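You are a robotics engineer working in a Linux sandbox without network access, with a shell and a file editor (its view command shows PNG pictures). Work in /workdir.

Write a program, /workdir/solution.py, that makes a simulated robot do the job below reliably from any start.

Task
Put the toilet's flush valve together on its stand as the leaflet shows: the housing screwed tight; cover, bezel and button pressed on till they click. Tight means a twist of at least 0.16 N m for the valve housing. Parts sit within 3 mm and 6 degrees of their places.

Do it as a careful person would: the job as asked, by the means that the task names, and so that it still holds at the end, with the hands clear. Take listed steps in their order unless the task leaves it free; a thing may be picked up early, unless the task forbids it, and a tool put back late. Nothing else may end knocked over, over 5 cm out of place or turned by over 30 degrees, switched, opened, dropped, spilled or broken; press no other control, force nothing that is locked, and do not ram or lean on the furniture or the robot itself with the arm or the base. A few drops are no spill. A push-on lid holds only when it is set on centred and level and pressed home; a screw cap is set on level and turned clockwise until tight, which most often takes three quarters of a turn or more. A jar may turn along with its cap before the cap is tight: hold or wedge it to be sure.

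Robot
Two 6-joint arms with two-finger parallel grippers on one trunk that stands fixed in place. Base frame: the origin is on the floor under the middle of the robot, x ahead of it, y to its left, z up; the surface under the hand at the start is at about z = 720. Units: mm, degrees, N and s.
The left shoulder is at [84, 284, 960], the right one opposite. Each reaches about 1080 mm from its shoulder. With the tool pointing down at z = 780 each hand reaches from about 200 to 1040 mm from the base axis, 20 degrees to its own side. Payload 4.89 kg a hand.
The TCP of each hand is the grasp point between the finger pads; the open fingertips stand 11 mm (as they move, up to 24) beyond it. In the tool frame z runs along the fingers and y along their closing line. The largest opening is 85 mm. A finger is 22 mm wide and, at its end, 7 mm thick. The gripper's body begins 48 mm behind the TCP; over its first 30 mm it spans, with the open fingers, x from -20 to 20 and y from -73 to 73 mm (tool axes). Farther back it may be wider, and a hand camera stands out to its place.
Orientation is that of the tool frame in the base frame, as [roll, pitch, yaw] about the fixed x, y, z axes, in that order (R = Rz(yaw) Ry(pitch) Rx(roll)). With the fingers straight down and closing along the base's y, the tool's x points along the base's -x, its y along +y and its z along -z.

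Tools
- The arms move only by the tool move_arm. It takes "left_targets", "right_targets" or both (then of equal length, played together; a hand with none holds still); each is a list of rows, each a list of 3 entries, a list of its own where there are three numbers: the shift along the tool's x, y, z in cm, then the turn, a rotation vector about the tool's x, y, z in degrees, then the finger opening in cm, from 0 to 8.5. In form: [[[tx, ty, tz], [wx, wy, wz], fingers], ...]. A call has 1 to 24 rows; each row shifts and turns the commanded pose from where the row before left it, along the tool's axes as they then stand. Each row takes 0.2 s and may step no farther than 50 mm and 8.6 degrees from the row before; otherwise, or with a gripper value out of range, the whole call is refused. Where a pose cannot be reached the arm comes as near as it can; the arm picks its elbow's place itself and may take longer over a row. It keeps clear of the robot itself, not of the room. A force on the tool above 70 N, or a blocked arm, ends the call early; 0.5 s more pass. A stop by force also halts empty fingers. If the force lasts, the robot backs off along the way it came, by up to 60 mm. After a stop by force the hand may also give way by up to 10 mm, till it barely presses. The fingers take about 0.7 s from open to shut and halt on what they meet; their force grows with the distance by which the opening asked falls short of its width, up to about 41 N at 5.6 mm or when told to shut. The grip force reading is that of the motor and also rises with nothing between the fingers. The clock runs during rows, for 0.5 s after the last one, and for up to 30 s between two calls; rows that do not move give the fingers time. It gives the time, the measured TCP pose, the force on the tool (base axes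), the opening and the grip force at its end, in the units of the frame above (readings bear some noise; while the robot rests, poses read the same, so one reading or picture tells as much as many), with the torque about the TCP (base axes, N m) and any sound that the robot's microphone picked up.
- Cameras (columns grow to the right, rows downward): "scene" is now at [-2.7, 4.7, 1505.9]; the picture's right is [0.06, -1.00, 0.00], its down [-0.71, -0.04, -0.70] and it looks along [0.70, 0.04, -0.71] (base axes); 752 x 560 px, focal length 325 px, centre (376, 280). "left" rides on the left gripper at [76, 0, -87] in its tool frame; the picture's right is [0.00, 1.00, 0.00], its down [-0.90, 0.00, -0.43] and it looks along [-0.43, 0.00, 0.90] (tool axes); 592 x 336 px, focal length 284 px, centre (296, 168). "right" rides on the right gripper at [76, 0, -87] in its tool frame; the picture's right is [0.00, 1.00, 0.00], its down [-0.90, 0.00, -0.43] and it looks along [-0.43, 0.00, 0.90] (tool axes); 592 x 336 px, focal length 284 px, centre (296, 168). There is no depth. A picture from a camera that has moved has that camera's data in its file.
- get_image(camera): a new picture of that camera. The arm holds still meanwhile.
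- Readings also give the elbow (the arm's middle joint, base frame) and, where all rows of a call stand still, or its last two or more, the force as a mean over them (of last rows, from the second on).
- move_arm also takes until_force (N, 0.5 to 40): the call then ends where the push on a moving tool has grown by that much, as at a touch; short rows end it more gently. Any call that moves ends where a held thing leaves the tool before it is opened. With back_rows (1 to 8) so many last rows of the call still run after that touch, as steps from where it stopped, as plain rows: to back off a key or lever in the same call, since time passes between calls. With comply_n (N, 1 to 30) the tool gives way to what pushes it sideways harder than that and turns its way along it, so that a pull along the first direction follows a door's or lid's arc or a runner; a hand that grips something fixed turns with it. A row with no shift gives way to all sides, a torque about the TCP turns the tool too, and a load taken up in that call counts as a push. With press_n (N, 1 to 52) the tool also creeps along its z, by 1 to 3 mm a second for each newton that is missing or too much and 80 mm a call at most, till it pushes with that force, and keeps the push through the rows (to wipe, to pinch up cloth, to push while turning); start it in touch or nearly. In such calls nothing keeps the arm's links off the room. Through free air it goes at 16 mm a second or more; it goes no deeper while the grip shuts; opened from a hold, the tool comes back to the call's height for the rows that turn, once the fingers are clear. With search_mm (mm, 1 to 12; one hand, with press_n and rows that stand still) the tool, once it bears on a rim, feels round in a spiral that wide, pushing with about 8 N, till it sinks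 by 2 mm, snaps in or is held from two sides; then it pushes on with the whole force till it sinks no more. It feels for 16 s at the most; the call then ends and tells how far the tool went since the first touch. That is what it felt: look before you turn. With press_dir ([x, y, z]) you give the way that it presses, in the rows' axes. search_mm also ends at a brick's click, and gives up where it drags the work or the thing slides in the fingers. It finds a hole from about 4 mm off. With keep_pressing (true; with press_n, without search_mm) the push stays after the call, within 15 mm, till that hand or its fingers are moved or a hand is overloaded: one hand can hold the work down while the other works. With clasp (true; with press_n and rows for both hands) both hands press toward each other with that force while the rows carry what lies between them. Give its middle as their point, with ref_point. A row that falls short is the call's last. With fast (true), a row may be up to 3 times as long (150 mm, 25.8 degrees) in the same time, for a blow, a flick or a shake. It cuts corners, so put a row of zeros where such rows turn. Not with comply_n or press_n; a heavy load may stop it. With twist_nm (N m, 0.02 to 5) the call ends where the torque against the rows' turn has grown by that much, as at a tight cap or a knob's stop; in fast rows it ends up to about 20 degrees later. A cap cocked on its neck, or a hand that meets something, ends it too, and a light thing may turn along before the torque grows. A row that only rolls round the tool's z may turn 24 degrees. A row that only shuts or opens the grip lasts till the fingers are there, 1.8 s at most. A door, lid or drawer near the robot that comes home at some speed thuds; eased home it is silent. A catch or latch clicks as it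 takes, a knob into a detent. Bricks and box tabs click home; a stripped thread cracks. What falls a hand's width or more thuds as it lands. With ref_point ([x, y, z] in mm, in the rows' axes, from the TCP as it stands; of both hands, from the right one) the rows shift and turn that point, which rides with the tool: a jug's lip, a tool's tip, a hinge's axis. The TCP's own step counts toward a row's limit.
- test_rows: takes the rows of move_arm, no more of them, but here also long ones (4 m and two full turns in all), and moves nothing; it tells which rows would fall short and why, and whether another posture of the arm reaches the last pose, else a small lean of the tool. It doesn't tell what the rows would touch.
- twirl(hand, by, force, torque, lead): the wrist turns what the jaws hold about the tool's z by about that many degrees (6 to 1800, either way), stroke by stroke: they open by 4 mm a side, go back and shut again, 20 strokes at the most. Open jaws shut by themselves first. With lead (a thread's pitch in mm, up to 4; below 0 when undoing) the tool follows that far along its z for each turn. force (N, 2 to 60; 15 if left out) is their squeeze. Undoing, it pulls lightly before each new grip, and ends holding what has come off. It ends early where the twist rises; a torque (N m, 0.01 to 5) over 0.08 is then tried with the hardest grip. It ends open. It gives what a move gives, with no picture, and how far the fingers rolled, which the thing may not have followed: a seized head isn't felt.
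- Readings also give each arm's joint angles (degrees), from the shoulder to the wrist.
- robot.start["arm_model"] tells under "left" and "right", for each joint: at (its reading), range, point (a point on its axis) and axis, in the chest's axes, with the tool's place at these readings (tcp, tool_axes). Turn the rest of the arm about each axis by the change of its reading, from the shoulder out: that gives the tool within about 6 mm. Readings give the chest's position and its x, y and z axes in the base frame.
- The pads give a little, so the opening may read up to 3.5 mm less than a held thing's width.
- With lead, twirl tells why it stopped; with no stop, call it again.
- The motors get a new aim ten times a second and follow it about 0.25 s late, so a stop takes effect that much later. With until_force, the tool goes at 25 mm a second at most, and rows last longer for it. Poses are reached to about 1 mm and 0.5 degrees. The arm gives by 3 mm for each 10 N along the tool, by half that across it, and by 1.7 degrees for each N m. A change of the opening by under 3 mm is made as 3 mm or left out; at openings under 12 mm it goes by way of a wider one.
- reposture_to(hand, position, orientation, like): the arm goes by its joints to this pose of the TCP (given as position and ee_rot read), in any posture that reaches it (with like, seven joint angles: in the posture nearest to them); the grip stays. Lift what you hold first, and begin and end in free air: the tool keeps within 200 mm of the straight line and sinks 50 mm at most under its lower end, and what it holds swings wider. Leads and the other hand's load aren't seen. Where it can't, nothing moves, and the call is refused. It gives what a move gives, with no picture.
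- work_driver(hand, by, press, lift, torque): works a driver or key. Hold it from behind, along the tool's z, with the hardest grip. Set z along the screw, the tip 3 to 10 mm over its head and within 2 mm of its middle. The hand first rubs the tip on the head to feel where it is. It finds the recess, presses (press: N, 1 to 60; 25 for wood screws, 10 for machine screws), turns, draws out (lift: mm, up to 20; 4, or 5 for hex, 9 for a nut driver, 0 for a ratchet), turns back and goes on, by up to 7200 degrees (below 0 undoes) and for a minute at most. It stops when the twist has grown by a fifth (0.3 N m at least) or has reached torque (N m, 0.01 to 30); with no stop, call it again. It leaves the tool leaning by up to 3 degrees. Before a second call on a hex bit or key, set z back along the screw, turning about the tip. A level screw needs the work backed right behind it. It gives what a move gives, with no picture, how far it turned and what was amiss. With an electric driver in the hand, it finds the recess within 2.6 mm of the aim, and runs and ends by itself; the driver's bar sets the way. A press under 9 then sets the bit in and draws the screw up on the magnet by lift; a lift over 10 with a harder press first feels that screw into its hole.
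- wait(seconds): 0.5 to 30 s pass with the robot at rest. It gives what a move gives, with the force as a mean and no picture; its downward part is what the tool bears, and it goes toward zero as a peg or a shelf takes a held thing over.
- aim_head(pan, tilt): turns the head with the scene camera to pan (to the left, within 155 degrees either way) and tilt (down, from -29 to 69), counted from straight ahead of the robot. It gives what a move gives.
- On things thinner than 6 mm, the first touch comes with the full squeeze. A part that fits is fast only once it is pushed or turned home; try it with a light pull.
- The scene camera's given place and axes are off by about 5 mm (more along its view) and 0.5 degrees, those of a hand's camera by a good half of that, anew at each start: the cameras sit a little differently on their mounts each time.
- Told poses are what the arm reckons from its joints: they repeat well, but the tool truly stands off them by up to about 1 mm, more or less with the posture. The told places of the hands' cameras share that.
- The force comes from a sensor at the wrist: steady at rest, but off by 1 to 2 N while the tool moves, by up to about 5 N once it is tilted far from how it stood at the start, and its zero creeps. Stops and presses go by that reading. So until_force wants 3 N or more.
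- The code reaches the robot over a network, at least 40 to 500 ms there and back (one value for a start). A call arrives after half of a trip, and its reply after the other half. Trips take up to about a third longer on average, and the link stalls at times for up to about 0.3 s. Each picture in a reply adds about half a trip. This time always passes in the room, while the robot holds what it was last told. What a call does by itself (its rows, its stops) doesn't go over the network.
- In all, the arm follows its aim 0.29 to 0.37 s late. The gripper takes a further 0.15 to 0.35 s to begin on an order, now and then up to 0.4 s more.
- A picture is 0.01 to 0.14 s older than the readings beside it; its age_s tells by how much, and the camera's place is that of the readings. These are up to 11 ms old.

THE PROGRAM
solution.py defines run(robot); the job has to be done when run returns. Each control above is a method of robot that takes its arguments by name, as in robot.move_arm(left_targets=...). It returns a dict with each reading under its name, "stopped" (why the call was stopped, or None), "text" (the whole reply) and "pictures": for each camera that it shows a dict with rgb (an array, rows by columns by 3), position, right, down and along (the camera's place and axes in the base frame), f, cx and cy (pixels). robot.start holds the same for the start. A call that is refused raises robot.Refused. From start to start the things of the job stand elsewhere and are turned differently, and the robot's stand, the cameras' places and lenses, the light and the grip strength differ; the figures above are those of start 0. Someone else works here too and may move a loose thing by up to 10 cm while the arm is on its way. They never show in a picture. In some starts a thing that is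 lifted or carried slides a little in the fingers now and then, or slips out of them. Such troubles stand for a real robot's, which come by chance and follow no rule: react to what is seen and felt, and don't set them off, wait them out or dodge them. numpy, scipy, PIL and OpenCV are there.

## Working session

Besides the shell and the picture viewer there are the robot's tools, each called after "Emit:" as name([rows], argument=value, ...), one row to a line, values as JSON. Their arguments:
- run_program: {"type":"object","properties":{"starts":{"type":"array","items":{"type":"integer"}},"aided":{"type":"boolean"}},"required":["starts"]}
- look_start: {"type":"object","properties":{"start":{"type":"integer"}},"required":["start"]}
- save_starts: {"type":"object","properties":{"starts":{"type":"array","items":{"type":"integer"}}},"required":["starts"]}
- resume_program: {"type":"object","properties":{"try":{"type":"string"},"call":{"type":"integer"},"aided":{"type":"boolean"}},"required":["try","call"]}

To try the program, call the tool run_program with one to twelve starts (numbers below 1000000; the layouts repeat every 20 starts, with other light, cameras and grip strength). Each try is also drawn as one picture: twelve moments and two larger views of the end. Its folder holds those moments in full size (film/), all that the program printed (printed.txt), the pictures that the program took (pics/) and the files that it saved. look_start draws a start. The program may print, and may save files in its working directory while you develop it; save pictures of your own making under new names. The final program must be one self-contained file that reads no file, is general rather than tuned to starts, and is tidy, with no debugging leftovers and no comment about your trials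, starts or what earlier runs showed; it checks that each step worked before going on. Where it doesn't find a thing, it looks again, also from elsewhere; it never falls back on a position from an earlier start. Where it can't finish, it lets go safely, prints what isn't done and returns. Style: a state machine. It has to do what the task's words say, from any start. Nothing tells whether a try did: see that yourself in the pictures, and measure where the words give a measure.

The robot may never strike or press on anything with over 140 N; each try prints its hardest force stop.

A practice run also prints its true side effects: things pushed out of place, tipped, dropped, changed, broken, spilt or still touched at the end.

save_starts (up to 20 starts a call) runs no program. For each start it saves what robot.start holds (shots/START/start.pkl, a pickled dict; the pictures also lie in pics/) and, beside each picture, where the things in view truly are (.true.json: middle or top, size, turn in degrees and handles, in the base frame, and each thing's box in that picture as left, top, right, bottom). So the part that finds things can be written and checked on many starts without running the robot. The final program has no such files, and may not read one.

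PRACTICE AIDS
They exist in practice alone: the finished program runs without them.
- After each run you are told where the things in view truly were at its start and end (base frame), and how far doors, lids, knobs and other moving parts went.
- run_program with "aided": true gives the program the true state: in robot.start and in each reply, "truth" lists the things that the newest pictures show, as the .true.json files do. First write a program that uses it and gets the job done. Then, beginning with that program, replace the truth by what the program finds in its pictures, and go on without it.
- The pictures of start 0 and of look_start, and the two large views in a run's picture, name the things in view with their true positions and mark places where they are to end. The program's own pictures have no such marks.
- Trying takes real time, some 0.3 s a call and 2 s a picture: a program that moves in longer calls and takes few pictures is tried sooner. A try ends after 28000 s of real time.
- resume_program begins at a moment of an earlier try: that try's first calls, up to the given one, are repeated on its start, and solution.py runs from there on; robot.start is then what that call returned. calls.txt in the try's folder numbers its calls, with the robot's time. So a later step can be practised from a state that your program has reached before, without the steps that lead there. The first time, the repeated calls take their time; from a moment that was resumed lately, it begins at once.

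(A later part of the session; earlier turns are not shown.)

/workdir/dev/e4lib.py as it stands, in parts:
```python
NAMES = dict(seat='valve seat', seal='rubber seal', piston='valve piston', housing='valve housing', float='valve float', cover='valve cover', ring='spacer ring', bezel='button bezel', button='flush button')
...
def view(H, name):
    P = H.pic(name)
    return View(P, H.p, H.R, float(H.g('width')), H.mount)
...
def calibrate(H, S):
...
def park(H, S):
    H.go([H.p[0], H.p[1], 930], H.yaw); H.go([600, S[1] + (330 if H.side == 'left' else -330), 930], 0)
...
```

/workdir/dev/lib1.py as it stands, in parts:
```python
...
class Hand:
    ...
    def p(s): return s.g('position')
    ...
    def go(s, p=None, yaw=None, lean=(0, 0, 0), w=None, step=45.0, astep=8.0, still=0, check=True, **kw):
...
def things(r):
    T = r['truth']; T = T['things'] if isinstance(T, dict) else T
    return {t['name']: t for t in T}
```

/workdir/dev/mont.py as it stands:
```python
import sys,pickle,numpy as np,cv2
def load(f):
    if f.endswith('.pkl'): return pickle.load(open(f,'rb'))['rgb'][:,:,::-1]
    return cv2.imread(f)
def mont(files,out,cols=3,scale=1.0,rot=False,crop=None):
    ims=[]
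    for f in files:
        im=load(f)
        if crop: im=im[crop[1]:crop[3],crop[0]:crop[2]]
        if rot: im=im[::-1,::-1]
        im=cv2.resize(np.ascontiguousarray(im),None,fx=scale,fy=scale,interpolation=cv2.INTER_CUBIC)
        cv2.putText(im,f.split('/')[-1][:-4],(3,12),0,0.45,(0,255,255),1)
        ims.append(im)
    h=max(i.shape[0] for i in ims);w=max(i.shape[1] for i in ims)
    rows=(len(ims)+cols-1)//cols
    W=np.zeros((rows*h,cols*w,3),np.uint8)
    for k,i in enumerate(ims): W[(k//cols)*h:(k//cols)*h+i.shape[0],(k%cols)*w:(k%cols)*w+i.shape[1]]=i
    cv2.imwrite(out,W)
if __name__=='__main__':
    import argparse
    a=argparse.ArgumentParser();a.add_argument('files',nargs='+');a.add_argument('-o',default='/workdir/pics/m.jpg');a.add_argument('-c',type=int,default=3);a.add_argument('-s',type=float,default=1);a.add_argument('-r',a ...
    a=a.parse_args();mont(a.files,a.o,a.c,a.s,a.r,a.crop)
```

View /workdir/pics/m.jpg

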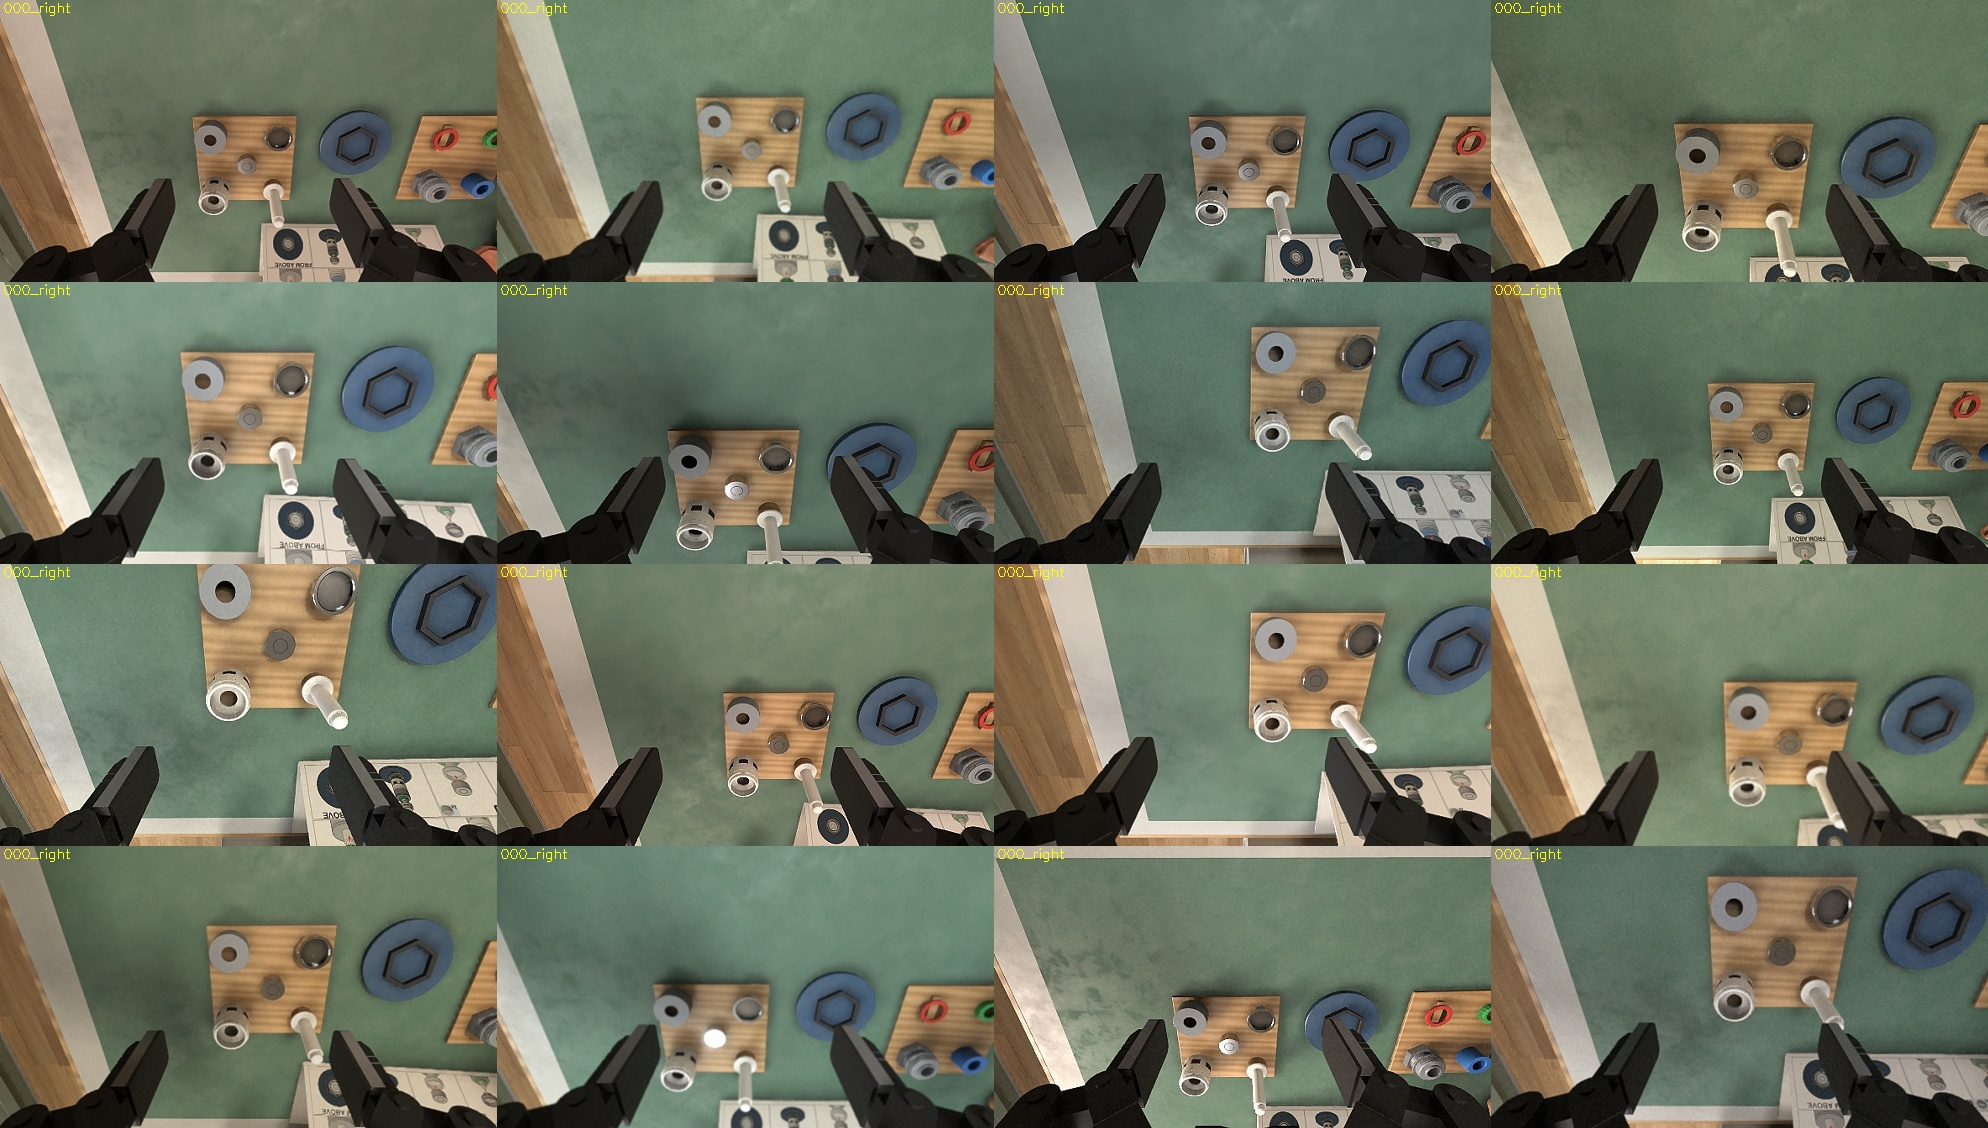

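```bash
cd /workdir; ls runs/004_start6/*.pkl | xargs -n1 basename | tr '\n' ' '; python3 dev/mont.py runs/004_start6/s_*.pkl runs/004_start6/u_*.pkl -c 6 -s 1.6 --crop 196 60 396 280 -o /workdir/pics/m.jpg; cat runs/004_start6/printed.txt | cut -c1-220 | head -70; sed -n 1,60p dev/e2.py
```

```text
h_bezel.pkl h_button.pkl h_cover.pkl h_float.pkl h_housing.pkl h_piston.pkl h_ring.pkl h_seal.pkl h_seat.pkl s_bezel.pkl s_button.pkl s_cover.pkl s_float.pkl s_housing.pkl s_piston.pkl s_ring.pkl s_seal.pkl s_seat.pkl u_bezel.pkl u_button.pkl u_cover.pkl u_float.pkl u_housing.pkl u_piston.pkl u_ring.pkl u_seal.pkl u_seat.pkl position=[599.7, 330.1, 1030.3] ee_rot=[179.3, 64.5, 89.6] ft_force=[-0.3, 0.2, 1.6] ft_torque=[0.11, -0.05, 0.12] width=85.2 grip_force=0.1 stop=None
seat down position=[724.5, 90.0, 765.8] ee_rot=[-180.0, 0.0, 180.0] ft_force=[-0.1, -0.5, 0.5] ft_torque=[0.05, -0.02, 0.02] width=78.5 grip_force=0.1 stop=None
seat grip position=[724.4, 89.9, 766.0] ee_rot=[-180.0, 0.0, 180.0] ft_force=[-0.4, -0.5, 0.5] ft_torque=[0.06, -0.02, 0.02] width=57.6 grip_force=32.1 stop=None
seat up position=[724.4, 90.0, 900.0] ee_rot=[-180.0, 0.0, 180.0] ft_force=[0.5, -0.1, -1.7] ft_torque=[0.02, 0.05, -0.01] width=57.6 grip_force=32.3 stop=None
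seat show position=[599.4, -9.6, 1010.4] ee_rot=[180.0, 0.1, -90.0] ft_force=[0.0, -0.5, -0.9] ft_torque=[0.07, -0.02, 0.0] width=57.6 grip_force=31.9 stop=None
position=[599.8, 60.0, 1030.2] ee_rot=[179.9, 64.5, 89.7] ft_force=[-0.3, -0.2, 1.3] ft_torque=[0.11, -0.03, 0.09] width=85.2 grip_force=0.1 stop=None
seat back position=[725.0, 90.1, 766.1] ee_rot=[-180.0, 0.0, 179.8] ft_force=[0.3, 0.0, 0.2] ft_torque=[0.02, 0.08, 0.01] width=57.6 grip_force=30.9 stop=None
seal down position=[619.4, 89.5, 751.0] ee_rot=[-180.0, 0.0, 179.8] ft_force=[-0.4, -0.5, 0.5] ft_torque=[0.07, -0.05, 0.02] width=72.5 grip_force=0.1 stop=None
seal grip position=[619.3, 89.5, 751.0] ee_rot=[-180.0, 0.0, 179.8] ft_force=[-0.4, -0.3, 1.0] ft_torque=[0.04, -0.05, 0.02] width=44.9 grip_force=0.4 stop=None
seal up position=[619.4, 89.9, 899.5] ee_rot=[-180.0, 0.0, 179.8] ft_force=[0.0, -0.1, -0.6] ft_torque=[0.0, -0.02, -0.02] width=44.9 grip_force=0.8 stop=None
seal show position=[599.1, -9.9, 1009.8] ee_rot=[179.8, 0.0, -90.2] ft_force=[-0.4, 0.5, -0.4] ft_torque=[-0.07, -0.08, 0.0] width=44.9 grip_force=0.8 stop=None
position=[600.9, 60.9, 1029.6] ee_rot=[179.9, 64.5, 89.9] ft_force=[-0.8, 0.1, 1.8] ft_torque=[0.15, -0.06, 0.15] width=85.2 grip_force=0.1 stop=None
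seal back position=[619.0, 89.9, 751.2] ee_rot=[-179.8, 0.0, -179.9] ft_force=[0.1, -1.2, 0.1] ft_torque=[0.15, 0.01, 0.02] width=44.9 grip_force=0.3 stop=None
piston down position=[736.2, -239.4, 824.1] ee_rot=[-179.8, 0.0, -179.9] ft_force=[-0.3, -0.9, 0.5] ft_torque=[0.12, -0.05, 0.0] width=42.8 grip_force=0.1 stop=None
piston grip position=[736.2, -239.3, 824.2] ee_rot=[-179.8, 0.0, -179.9] ft_force=[0.0, -1.0, 0.6] ft_torque=[0.12, -0.01, 0.01] width=22.1 grip_force=24.5 stop=None
piston up position=[736.1, -239.3, 899.2] ee_rot=[-179.8, 0.0, -179.9] ft_force=[0.1, -0.5, -0.7] ft_torque=[0.06, 0.0, -0.01] width=22.1 grip_force=24.3 stop=None
piston show position=[599.6, -9.4, 1009.7] ee_rot=[-180.0, 0.2, -89.8] ft_force=[0.2, -0.4, -0.6] ft_torque=[0.05, 0.01, 0.0] width=22.1 grip_force=24.2 stop=None
position=[599.9, 60.9, 1000.1] ee_rot=[-180.0, 64.4, 89.8] ft_force=[-0.3, 0.2, 1.7] ft_torque=[0.13, -0.02, 0.1] width=85.2 grip_force=0.0 stop=None
piston back position=[736.3, -239.9, 824.5] ee_rot=[179.9, 0.1, -179.9] ft_force=[0.0, 0.0, 0.6] ft_torque=[0.0, -0.01, 0.02] width=22.1 grip_force=24.7 stop=None
housing down position=[738.0, -363.9, 768.5] ee_rot=[179.9, 0.1, -179.9] ft_force=[-0.2, -0.3, 0.2] ft_torque=[0.03, -0.04, 0.01] width=78.8 grip_force=0.0 stop=None
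housing grip position=[738.0, -363.8, 768.6] ee_rot=[179.9, 0.1, -179.9] ft_force=[-0.4, -0.1, 0.1] ft_torque=[0.03, -0.06, 0.0] width=58.0 grip_force=32.2 stop=None
housing up position=[738.0, -363.7, 899.1] ee_rot=[179.9, 0.1, -179.9] ft_force=[-0.3, -0.5, -0.5] ft_torque=[0.06, -0.04, -0.01] width=58.0 grip_force=32.2 stop=None
housing show position=[598.9, -9.5, 1009.4] ee_rot=[-180.0, 0.0, -90.1] ft_force=[-0.1, -1.1, -1.1] ft_torque=[0.15, -0.04, -0.01] width=58.0 grip_force=32.2 stop=None
position=[600.0, 61.1, 1029.9] ee_rot=[180.0, 64.4, 89.8] ft_force=[-0.3, 0.3, 1.5] ft_torque=[0.1, -0.02, 0.08] width=85.2 grip_force=0.0 stop=None
housing back position=[738.3, -363.3, 769.1] ee_rot=[179.8, 0.1, -179.8] ft_force=[0.4, -0.4, -0.4] ft_torque=[0.06, 0.05, 0.0] width=58.0 grip_force=31.8 stop=None
float down position=[723.7, 190.4, 752.7] ee_rot=[180.0, 0.0, -179.8] ft_force=[0.2, -0.2, 0.6] ft_torque=[0.02, 0.02, 0.01] width=66.0 grip_force=0.2 stop=None
float grip position=[723.7, 190.3, 752.8] ee_rot=[180.0, 0.0, -179.8] ft_force=[0.3, -0.3, 0.6] ft_torque=[0.04, 0.04, 0.01] width=43.9 grip_force=24.0 stop=None
float up position=[723.6, 190.3, 899.1] ee_rot=[180.0, 0.0, -179.8] ft_force=[-0.2, 0.1, -0.4] ft_torque=[-0.02, -0.03, -0.02] width=43.9 grip_force=23.5 stop=None
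float show position=[598.7, -9.1, 1009.5] ee_rot=[179.8, 0.1, -90.0] ft_force=[0.1, -0.4, -0.4] ft_torque=[0.04, 0.01, 0.01] width=43.9 grip_force=23.7 stop=None
position=[599.6, 60.3, 1029.6] ee_rot=[180.0, 64.4, 89.8] ft_force=[-0.5, 0.5, 0.9] ft_torque=[0.01, -0.03, 0.13] width=85.2 grip_force=0.0 stop=None
float back position=[724.0, 190.2, 753.6] ee_rot=[-179.8, 0.1, -179.9] ft_force=[0.3, -0.4, 0.0] ft_torque=[0.05, 0.04, 0.01] width=43.6 grip_force=22.7 stop=None
cover down position=[609.4, -363.6, 753.3] ee_rot=[-179.8, 0.1, -179.9] ft_force=[0.1, -0.4, 0.2] ft_torque=[0.05, 0.0, 0.01] width=80.4 grip_force=0.0 stop=None
cover grip position=[609.4, -363.6, 753.5] ee_rot=[-179.8, 0.1, -179.9] ft_force=[0.1, 0.0, 0.3] ft_torque=[0.0, 0.0, 0.02] width=60.0 grip_force=31.7 stop=None
cover up position=[609.5, -363.3, 898.9] ee_rot=[-179.8, 0.1, -179.9] ft_force=[-0.4, -0.6, -0.7] ft_torque=[0.08, -0.06, 0.0] width=60.0 grip_force=32.3 stop=None
cover show position=[598.6, -9.4, 1008.9] ee_rot=[-179.9, 0.1, -89.8] ft_force=[-0.6, -0.3, -0.3] ft_torque=[0.03, -0.12, 0.02] width=60.0 grip_force=31.5 stop=None
position=[600.5, 61.0, 1029.9] ee_rot=[180.0, 64.4, 89.8] ft_force=[-0.8, 0.4, 1.3] ft_torque=[0.07, -0.05, 0.13] width=85.2 grip_force=0.1 stop=None
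cover back position=[609.6, -363.6, 752.9] ee_rot=[179.9, 0.1, -179.9] ft_force=[-0.5, -0.3, -0.2] ft_torque=[0.03, -0.08, 0.02] width=59.5 grip_force=30.9 stop=None
ring down position=[618.5, 190.0, 748.5] ee_rot=[179.9, 0.1, -179.9] ft_force=[0.2, -0.3, -0.4] ft_torque=[0.04, 0.02, 0.0] width=58.0 grip_force=0.0 stop=None
ring grip position=[618.8, 189.8, 751.8] ee_rot=[-180.0, 0.1, -179.9] ft_force=[0.2, -2.8, 7.5] ft_torque=[-0.01, 0.07, 0.02] width=37.9 grip_force=32.8 stop=None
ring up position=[618.7, 189.9, 898.4] ee_rot=[-180.0, 0.1, -179.9] ft_force=[0.2, -0.1, -0.6] ft_torque=[0.01, 0.02, 0.0] width=37.9 grip_force=32.3 stop=None
ring show position=[598.0, -9.5, 1008.3] ee_rot=[-179.9, -0.1, -90.2] ft_force=[-0.1, -0.2, -0.3] ft_torque=[0.05, -0.04, 0.0] width=37.9 grip_force=31.9 stop=None
position=[600.1, 60.7, 1029.9] ee_rot=[-180.0, 64.4, 89.8] ft_force=[-0.4, 0.7, 1.2] ft_torque=[0.04, -0.04, 0.11] width=85.2 grip_force=0.1 stop=None
ring back position=[619.0, 189.7, 752.5] ee_rot=[-179.9, -0.1, -112.8] ft_force=[-0.3, -1.5, 4.0] ft_torque=[0.09, 0.06, 0.02] width=29.2 grip_force=0.4 stop=None
bezel down position=[610.3, -235.9, 752.3] ee_rot=[179.8, 0.2, 180.0] ft_force=[-0.5, -0.3, -0.4] ft_torque=[0.04, -0.07, 0.01] width=72.0 grip_force=0.1 stop=None
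bezel grip position=[610.3, -236.0, 752.5] ee_rot=[179.8, 0.2, 180.0] ft_force=[-0.5, -0.4, -0.3] ft_torque=[0.05, -0.09, 0.01] width=51.6 grip_force=32.5 stop=None
bezel up position=[610.0, -236.1, 900.2] ee_rot=[-179.9, 0.0, 179.9] ft_force=[0.0, -0.7, -0.6] ft_torque=[0.11, -0.01, 0.0] width=51.6 grip_force=32.4 stop=None
bezel show position=[598.8, -9.2, 1009.9] ee_rot=[-179.9, -0.1, -90.0] ft_force=[0.0, -0.7, -0.4] ft_torque=[0.11, -0.02, 0.01] width=51.6 grip_force=32.0 stop=None
position=[599.8, 60.2, 1030.2] ee_rot=[180.0, 64.4, 89.8] ft_force=[-0.3, 0.4, 1.4] ft_torque=[0.08, 0.0, 0.09] width=85.2 grip_force=0.1 stop=None
bezel back position=[610.1, -236.3, 753.3] ee_rot=[-179.9, 0.3, -179.9] ft_force=[0.1, -0.5, -0.7] ft_torque=[0.08, 0.02, 0.02] width=51.6 grip_force=32.7 stop=None
button down position=[674.1, -296.1, 751.4] ee_rot=[180.0, 0.0, -179.9] ft_force=[0.0, 0.0, -0.4] ft_torque=[0.01, -0.03, 0.01] width=60.8 grip_force=0.1 stop=None
button grip position=[674.0, -296.1, 751.7] ee_rot=[180.0, 0.0, -179.9] ft_force=[0.0, 0.1, -0.3] ft_torque=[0.01, -0.03, 0.02] width=40.0 grip_force=32.7 stop=None
button up position=[673.9, -296.2, 899.7] ee_rot=[180.0, 0.0, -179.9] ft_force=[0.4, -0.2, -0.7] ft_torque=[0.04, 0.05, 0.01] width=40.0 grip_force=32.1 stop=None
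button show position=[599.1, -9.8, 1010.1] ee_rot=[-179.8, 0.0, -90.2] ft_force=[0.7, -0.8, -0.1] ft_torque=[0.13, 0.07, -0.01] width=39.6 grip_force=24.1 stop=None
position=[600.2, 61.0, 1030.1] ee_rot=[180.0, 64.4, 89.8] ft_force=[0.3, 1.1, 0.8] ft_torque=[-0.02, 0.02, 0.02] width=85.2 grip_force=0.1 stop=None
button back position=[674.2, -295.7, 752.0] ee_rot=[179.9, 0.0, -179.9] ft_force=[0.2, -0.6, -0.4] ft_torque=[0.09, 0.02, 0.02] width=39.6 grip_force=24.6 stop=None
def brief(r, side):
    return ' '.join('%s=%s' % (k, r[side + '_' + k]) for k in ('position', 'ee_rot', 'ft_force', 'ft_torque', 'width', 'grip_force')) + ' stop=%s' % r['stopped']
def run(robot):
    A = Arm(robot, 'right'); L = Arm(robot, 'left')
    sx, sy = 635, -80
    RL = Rz(-90) @ Ry(-64.5) @ DOWN
    L.go([600, 350, 1050]); r = L.go([600, 330, 1030], RL); print(brief(r, 'left'))
    parts = dict(seat=(90,170,766,50), seal=(-15,170,751,44), piston=(102,-160,825,15), housing=(104,-284,770,50), float=(90,270,754,38), cover=(-24,-284,754,52), ring=(-15,270,750,30), bezel=(-24,-156,753,44), button=(40,-216,752,32))
    for n, (dx, dy, z, w) in parts.items():
        A.go([A.p[0], A.p[1], 900], DOWN)
        A.go([sx+dx, sy+dy, 900], w=min(85, w + 28))
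        r = A.go([sx+dx, sy+dy, z], step=20, still=2); print(n, 'down', brief(r, 'right'))
        r = A.go(w=w, still=4); print(n, 'grip', brief(r, 'right'))
        r = A.go([sx+dx, sy+dy, 900], step=25, still=2); print(n, 'up', brief(r, 'right'))
        A.pic('h_' + n)
        A.go([600, -100, 1010], Rz(90) @ DOWN)
        L.go([600, 60, 1030 - (30 if n == 'piston' else 0)])
        r = A.go([600, -10, 1010], still=2); print(n, 'show', brief(r, 'right'))
        P = L.pic('s_' + n); print(brief(L.last, 'left'))
        A.go([600, -50 if n == 'piston' else -20, 1000], Rx(60) @ Rz(90) @ DOWN, still=2)
        L.pic('u_' + n)
        A.go([600, -100, 1010], Rz(90) @ DOWN)
        L.go([600, 400, 1060])
        A.go([sx+dx, sy+dy, 900], DOWN)
        A.go([sx+dx, sy+dy, z + 10], step=25)
        r = A.go([sx+dx, sy+dy, z + 0.5], step=5, until_force=6); print(n, 'back', brief(r, 'right'))
        A.go(w=min(85, w + 28), still=3)
    A.go([A.p[0], A.p[1], 950])
```

View /workdir/pics/m.jpg

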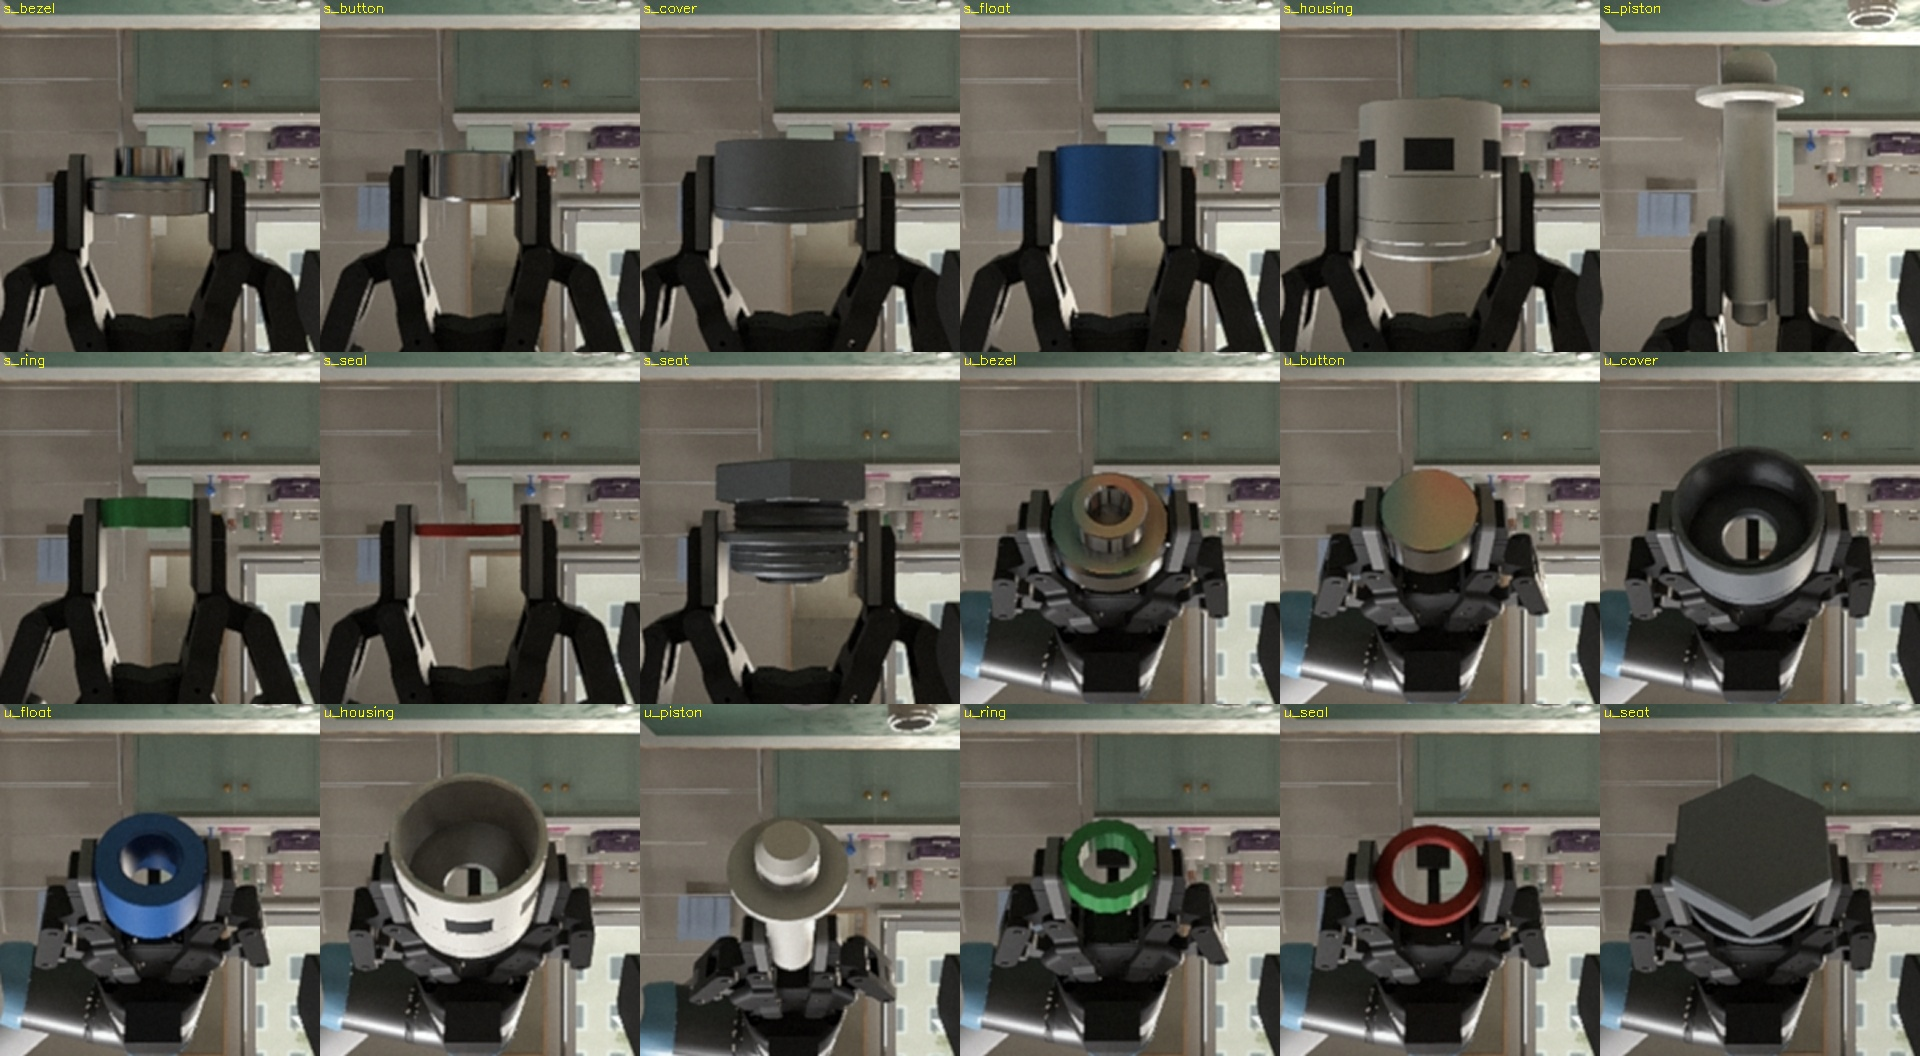

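```bash
cd /workdir; python3 - <<'EOF'
import cv2,numpy as np,json
for i in range(20):
    o=[]
    for s in ('left','right'):
        g=cv2.imread(f'shots/{i}/pics/000_{s}.png',0).astype(np.float32)
        a=np.abs(cv2.Laplacian(cv2.GaussianBlur(g,(0,0),.5),cv2.CV_32F)); b=np.abs(cv2.Laplacian(cv2.GaussianBlur(g,(0,0),2),cv2.CV_32F))
        o.append((round(float(np.quantile(a,.995)/np.quantile(b,.995)),1), round(float(np.median(a)),1), int(np.median(g))))
    T={t['name']:t for t in json.load(open(f'shots/{i}/pics/000_right.true.json'))['things']}
    print(i,o,T['valve stand']['centre'])
EOF
cat > dev/e10.py <<'EOF'
def run(robot):
    T = things(robot.start); S = T['valve stand']['centre']
    Hs = dict(right=Hand(robot, 'right'), left=Hand(robot, 'left'))
    for H in Hs.values(): H.mount = np.zeros(6); park(H, S)
    for H in Hs.values():
        calibrate(H, S)
        H.go([H.p[0], H.p[1], 900], 0)
        for k, (dx, dy, yaw, lean) in enumerate(((-40, 0, 0, (0, -25, 0)), (0, 0, 110, (0,0,0)), (0, 0, -110, (0,0,0)))):
            H.go([S[0] + dx, S[1] + dy, 800], yaw, lean, still=1); view(H, 'c_%s_%d' % (H.side, 4 + k))
        for n in (('seat', 'seal', 'float', 'ring') if H.side == 'left' else ('piston', 'housing', 'cover', 'bezel', 'button')):
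            t = T[NAMES[n]]; x, y = t['centre'][:2]; top = t['foot_top_z'][1]
            H.go([H.p[0], H.p[1], 900], 0); H.go([x, y, 900], 0)
            z = max(top + 25, 815 if n in ('button', 'housing') else 0)
            for k, (dx, dy, dz, yaw, lean) in enumerate(((0, 0, 0, 0, (0,0,0)), (40, 0, 30, 0, (0,0,0)), (-25, 0, 5, 0, (0, -12, 0)), (0, 0, 0, -70 if n == 'button' else 70, (0,0,0)), (0, 0, 0, -100 if n != 'button' else -20, (0,0,0)))):
                if n == 'button' and k == 1: dz = 55
                H.go([x + dx, y + dy, z + dz], yaw, lean, still=1); view(H, 'm_%s_%d' % (n, k))
        park(H, S)
EOF
cat dev/lib1.py dev/vis.py dev/shapes.py dev/e4lib.py dev/e10.py > solution.py
```

```text
0 [(10.5, 2.4, 113), (9.3, 1.5, 107)] [685.0, 120.0, 732.0]
1 [(6.5, 3.4, 109), (4.3, 2.9, 121)] [635.0, 70.0, 732.0]
2 [(6.6, 1.6, 89), (13.6, 1.4, 104)] [735.0, 70.0, 732.0]
3 [(6.2, 1.2, 96), (9.3, 3.5, 105)] [685.0, -30.0, 732.0]
4 [(4.1, 1.3, 125), (6.8, 1.4, 131)] [685.0, -30.0, 732.0]
5 [(10.1, 3.5, 93), (10.9, 1.2, 102)] [735.0, 20.0, 732.0]
6 [(5.2, 1.9, 102), (9.0, 3.3, 104)] [635.0, -80.0, 732.0]
7 [(10.5, 1.8, 84), (11.0, 3.1, 102)] [735.0, 20.0, 732.0]
8 [(5.6, 2.5, 104), (12.9, 3.7, 121)] [635.0, 120.0, 732.0]
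9 [(5.7, 1.7, 107), (12.5, 1.6, 116)] [666.0, 120.0, 732.0]
10 [(10.8, 3.1, 107), (8.7, 1.5, 124)] [685.0, 20.0, 732.0]
11 [(4.9, 2.4, 132), (4.1, 2.5, 124)] [635.0, 120.0, 732.0]
12 [(9.9, 3.7, 122), (5.9, 1.9, 105)] [635.0, -80.0, 732.0]
13 [(8.2, 3.1, 86), (3.5, 1.9, 119)] [671.0, -30.0, 732.0]
14 [(3.8, 1.4, 101), (12.5, 3.5, 115)] [735.0, 70.0, 732.0]
15 [(3.8, 3.0, 96), (5.6, 3.4, 100)] [635.0, -30.0, 732.0]
16 [(6.6, 1.7, 102), (7.3, 1.5, 108)] [635.0, -80.0, 732.0]
17 [(3.9, 2.8, 107), (4.5, 1.8, 122)] [665.0, 22.0, 732.0]
18 [(3.5, 1.5, 107), (5.7, 1.3, 118)] [735.0, -30.0, 732.0]
19 [(9.0, 2.8, 97), (10.0, 1.3, 97)] [685.0, -80.0, 732.0]
```

Emit:
run_program(starts=[5,0], aided=true)

```text
start 5: the program ran to its end; ended at 241 s after 148 calls; force stops 0; side effects: none; picture: runs/016_start5/film.png
truly, at the start (base frame, mm): valve stand middle [735.0, 20.0, 732.0], turned -90.0 degrees; valve seat middle [825.0, 190.0, 752.0], turned -90.0 degrees; rubber seal middle [720.0, 190.0, 739.0], turned -90.0 degrees; valve piston middle [837.0, -140.0, 787.0], turned -90.0 degrees; valve float middle [825.0, 290.0, 744.0], turned -90.0 degrees; spacer ring middle [720.0, 290.0, 735.0], turned -90.0 degrees; valve housing middle [839.0, -264.0, 758.0], turned -90.0 degrees; valve cover middle [711.0, -264.0, 744.0], turned -90.0 degrees; button bezel middle [711.0, -136.0, 742.0], turned -90.0 degrees; flush button middle [775.0, -196.0, 738.0], turned -90.0 degrees; housing board middle [775.0, -200.0, 734.0], turned -90.0 degrees; seal board middle [775.0, 240.0, 728.0], turned -90.0 degrees
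truly, at the end (base frame, mm): valve stand middle [735.0, 20.0, 732.0], turned -90.0 degrees; valve seat middle [825.0, 190.0, 752.0], turned -90.0 degrees; rubber seal middle [720.0, 190.0, 739.0], turned -90.0 degrees; valve piston middle [837.0, -140.0, 787.0], turned -90.0 degrees; valve float middle [825.0, 290.0, 744.0], turned -90.0 degrees; spacer ring middle [720.0, 290.0, 735.0], turned -90.0 degrees; valve housing middle [839.0, -264.0, 758.0], turned -90.0 degrees; valve cover middle [711.0, -264.0, 744.0], turned -90.0 degrees; button bezel middle [711.0, -136.0, 742.0], turned -90.0 degrees; flush button middle [775.0, -196.0, 738.0], turned -90.0 degrees; seal board middle [775.0, 240.0, 728.0], turned -90.0 degrees; housing board middle [775.0, -200.0, 734.0], turned -90.0 degrees
truly, parts that move: alarm test button slides from 0 (shut) to 2 (open) mm: -0 at the start, -0 to -0 on the way, -0 at the end
cal right [734.47  19.38 720.  ] -0.11381570465825404 [-1.505, 2.978, 0.129, -0.11, 0.25, 0.228] 0.8711217183770883
cal left [735.24  20.26 720.  ] 0.06858310065506397 [-2.386, 1.679, 4.087, 0.041, -0.21, -0.008] 0.8417910447761194

start 0: the program ran to its end; ended at 227 s after 148 calls; force stops 0; side effects: none; picture: runs/016_start0/film.png
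truly, at the start (base frame, mm): valve stand middle [685.0, 120.0, 732.0], turned -90.0 degrees; valve seat middle [775.0, 290.0, 752.0], turned -90.0 degrees; rubber seal middle [670.0, 290.0, 739.0], turned -90.0 degrees; valve piston middle [787.0, -40.0, 787.0], turned -90.0 degrees; valve float middle [775.0, 390.0, 744.0], turned -90.0 degrees; spacer ring middle [670.0, 390.0, 735.0], turned -90.0 degrees; valve housing middle [789.0, -164.0, 758.0], turned -90.0 degrees; valve cover middle [661.0, -164.0, 744.0], turned -90.0 degrees; button bezel middle [661.0, -36.0, 742.0], turned -90.0 degrees; flush button middle [725.0, -96.0, 738.0], turned -90.0 degrees; seal board middle [725.0, 340.0, 728.0], turned -90.0 degrees; housing board middle [725.0, -100.0, 734.0], turned -90.0 degrees
truly, at the end (base frame, mm): valve stand middle [742.0, 91.0, 732.0], turned -83.0 degrees; valve seat middle [775.0, 290.0, 752.0], turned -90.0 degrees; rubber seal middle [670.0, 290.0, 739.0], turned -90.0 degrees; valve piston middle [787.0, -40.0, 787.0], turned -90.0 degrees; valve float middle [775.0, 390.0, 744.0], turned -90.0 degrees; spacer ring middle [670.0, 390.0, 735.0], turned -90.0 degrees; valve housing middle [789.0, -164.0, 758.0], turned -90.0 degrees; valve cover middle [661.0, -164.0, 744.0], turned -90.0 degrees; button bezel middle [661.0, -36.0, 742.0], turned -90.0 degrees; flush button middle [725.0, -96.0, 738.0], turned -90.0 degrees; seal board middle [725.0, 340.0, 728.0], turned -90.0 degrees; housing board middle [725.0, -100.0, 734.0], turned -90.0 degrees
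cal right [684.44 118.92 720.  ] 0.6787749124499584 [-2.589, 2.679, -11.115, 0.942, 0.029, 0.145] 0.2974910394265233
cal left [685.06 119.55 720.  ] 6.237994633332017 [-0.168, -1.116, -4.55, -0.21, -0.448, -0.141] 0.1324582338902148
```

```bash
cd /workdir; python3 - <<'EOF'
import pickle,glob,json
for f in sorted(glob.glob('runs/016_start0/c_*.pkl')):
    P=pickle.load(open(f,'rb')); T=P['truth']; T=T['things'] if isinstance(T,dict) else T
    print(f,P['tcp'],[(t['centre'],t['yaw']) for t in T if t['name']=='valve stand'])
import collections
for i in range(20):
    names={}
    for s in ('left','right','scene'):
        for t in json.load(open(f'shots/{i}/pics/000_{s}.true.json'))['things']: names[t['name']]=t
    S=names['valve stand']['centre']
    print(i,S[:2],[(n,[round(a-b) for a,b in zip(t['centre'],S[:2]+[0])],t['size']) for n,t in names.items() if not any(k in n for k in ('valve','seal','ring','bezel','flush','board'))])
EOF
head -12 runs/016_start0/log.txt | cut -c1-200; head -20 runs/016_start0/calls.txt
```

```text
runs/016_start0/c_left_0.pkl [685.7 120.3 879.5] [([742.0, 91.0, 732.0], -83.0)]
runs/016_start0/c_left_1.pkl [685.  120.  790.2] [([742.0, 91.0, 732.0], -83.0)]
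runs/016_start0/c_left_2.pkl [684.5 119.8 790.6] [([742.0, 91.0, 732.0], -83.0)]
runs/016_start0/c_left_3.pkl [685.4 120.7 789.5] [([742.0, 91.0, 732.0], -83.0)]
runs/016_start0/c_left_4.pkl [645.  120.  800.9] [([742.0, 91.0, 732.0], -83.0)]
runs/016_start0/c_left_5.pkl [685.1 119.6 799.3] [([742.0, 91.0, 732.0], -83.0)]
runs/016_start0/c_left_6.pkl [685.1 119.5 799.5] [([742.0, 91.0, 732.0], -83.0)]
runs/016_start0/c_right_0.pkl [684.2 120.9 878.9] [([685.0, 120.0, 732.0], -90.0)]
runs/016_start0/c_right_1.pkl [685.1 119.5 790. ] [([742.0, 91.0, 732.0], -83.0)]
runs/016_start0/c_right_2.pkl [685.3 119.3 790. ] [([742.0, 91.0, 732.0], -83.0)]
runs/016_start0/c_right_3.pkl [684.9 119.9 790.7] [([742.0, 91.0, 732.0], -83.0)]
runs/016_start0/c_right_4.pkl [645.  120.2 800.2] [([742.0, 91.0, 732.0], -83.0)]
runs/016_start0/c_right_5.pkl [684.  119.9 800. ] [([742.0, 91.0, 732.0], -83.0)]
runs/016_start0/c_right_6.pkl [685.  120.2 800.2] [([742.0, 91.0, 732.0], -83.0)]
0 [685.0, 120.0] []
1.5 right 4 [  0.   -0.  135.1] 8.5 {} -> [552.5 -91.1 930.1] [0.3 0.  0.3] 85.1 0.1 []
2.8 right 3 [ -47.5 -118.9    0.1] 8.5 {} -> [ 600.8 -210.7  929.9] [0.1 0.2 0.3] 85.1 0.0 []
4.2 left 3 [  0.    0.  112.5] 8.5 {} -> [605.5 381.3 929.9] [0.4 0.2 0.2] 85.1 0.0 []
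5.3 left 2 [ 5.5 68.7 -0.1] 8.5 {} -> [599.4 450.  930.1] [ 0.  -0.3  0.3] 85.1 0.0 []
8.0 right 9 [-84.2  330.6   50.55] 8.5 {} -> [684.2 120.9 878.9] [ 0.3 -0.6  0.5] 85.1 0.0 []
10.7 right 9 [-0.31 -1.11 88.9 ] 8.5 {} -> [685.1 119.5 790. ] [ 0.6 -0.1  0.5] 85.1 0.1 []
14.9 right 17 [ 0.06  0.42 -0.  ] 8.5 {} -> [685.3 119.3 790. ] [ 0.2 -0.4  0.3] 85.1 0.1 []
17.6 right 9 [ 0.61  0.4  -0.  ] 8.5 {} -> [684.9 119.9 790.7] [0.4 0.2 0.2] 85.1 0.0 []
19.1 right 3 [   0.      0.13 -109.3 ] 8.5 {} -> [685.  119.9 899.6] [ 0.3 -0.3  0.3] 85.1 0.0 []
20.8 right 5 [55.38  0.05 91.02] 8.5 {} -> [645.  120.2 800.2] [-0.1 -1.6  1.4] 85.1 0.1 []
25.2 right 18 [-19.88 -26.29   9.24] 8.5 {} -> [684.  119.9 800. ] [0.3 0.  0.1] 85.1 0.0 []
30.9 right 24 [-0.51 -0.13 -0.  ] 8.5 {} -> [685.  120.2 800. ] [ 0.1 -0.2 -0.5] 85.1 0.1 []
1 1.5 s move_arm
2 2.8 s move_arm
3 4.2 s move_arm
4 5.3 s move_arm
5 8.0 s move_arm
6 8.1 s get_image
7 10.7 s move_arm
8 10.7 s get_image
9 14.9 s move_arm
10 15.0 s get_image
11 17.6 s move_arm
12 17.6 s get_image
13 19.1 s move_arm
14 20.8 s move_arm
15 20.9 s get_image
16 25.2 s move_arm
17 25.3 s get_image
18 30.9 s move_arm
19 32.6 s move_arm
20 32.6 s get_imageTraceback (most recent call last):
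  File "<stdin>", line 11, in <module>
KeyError: 'size'
```

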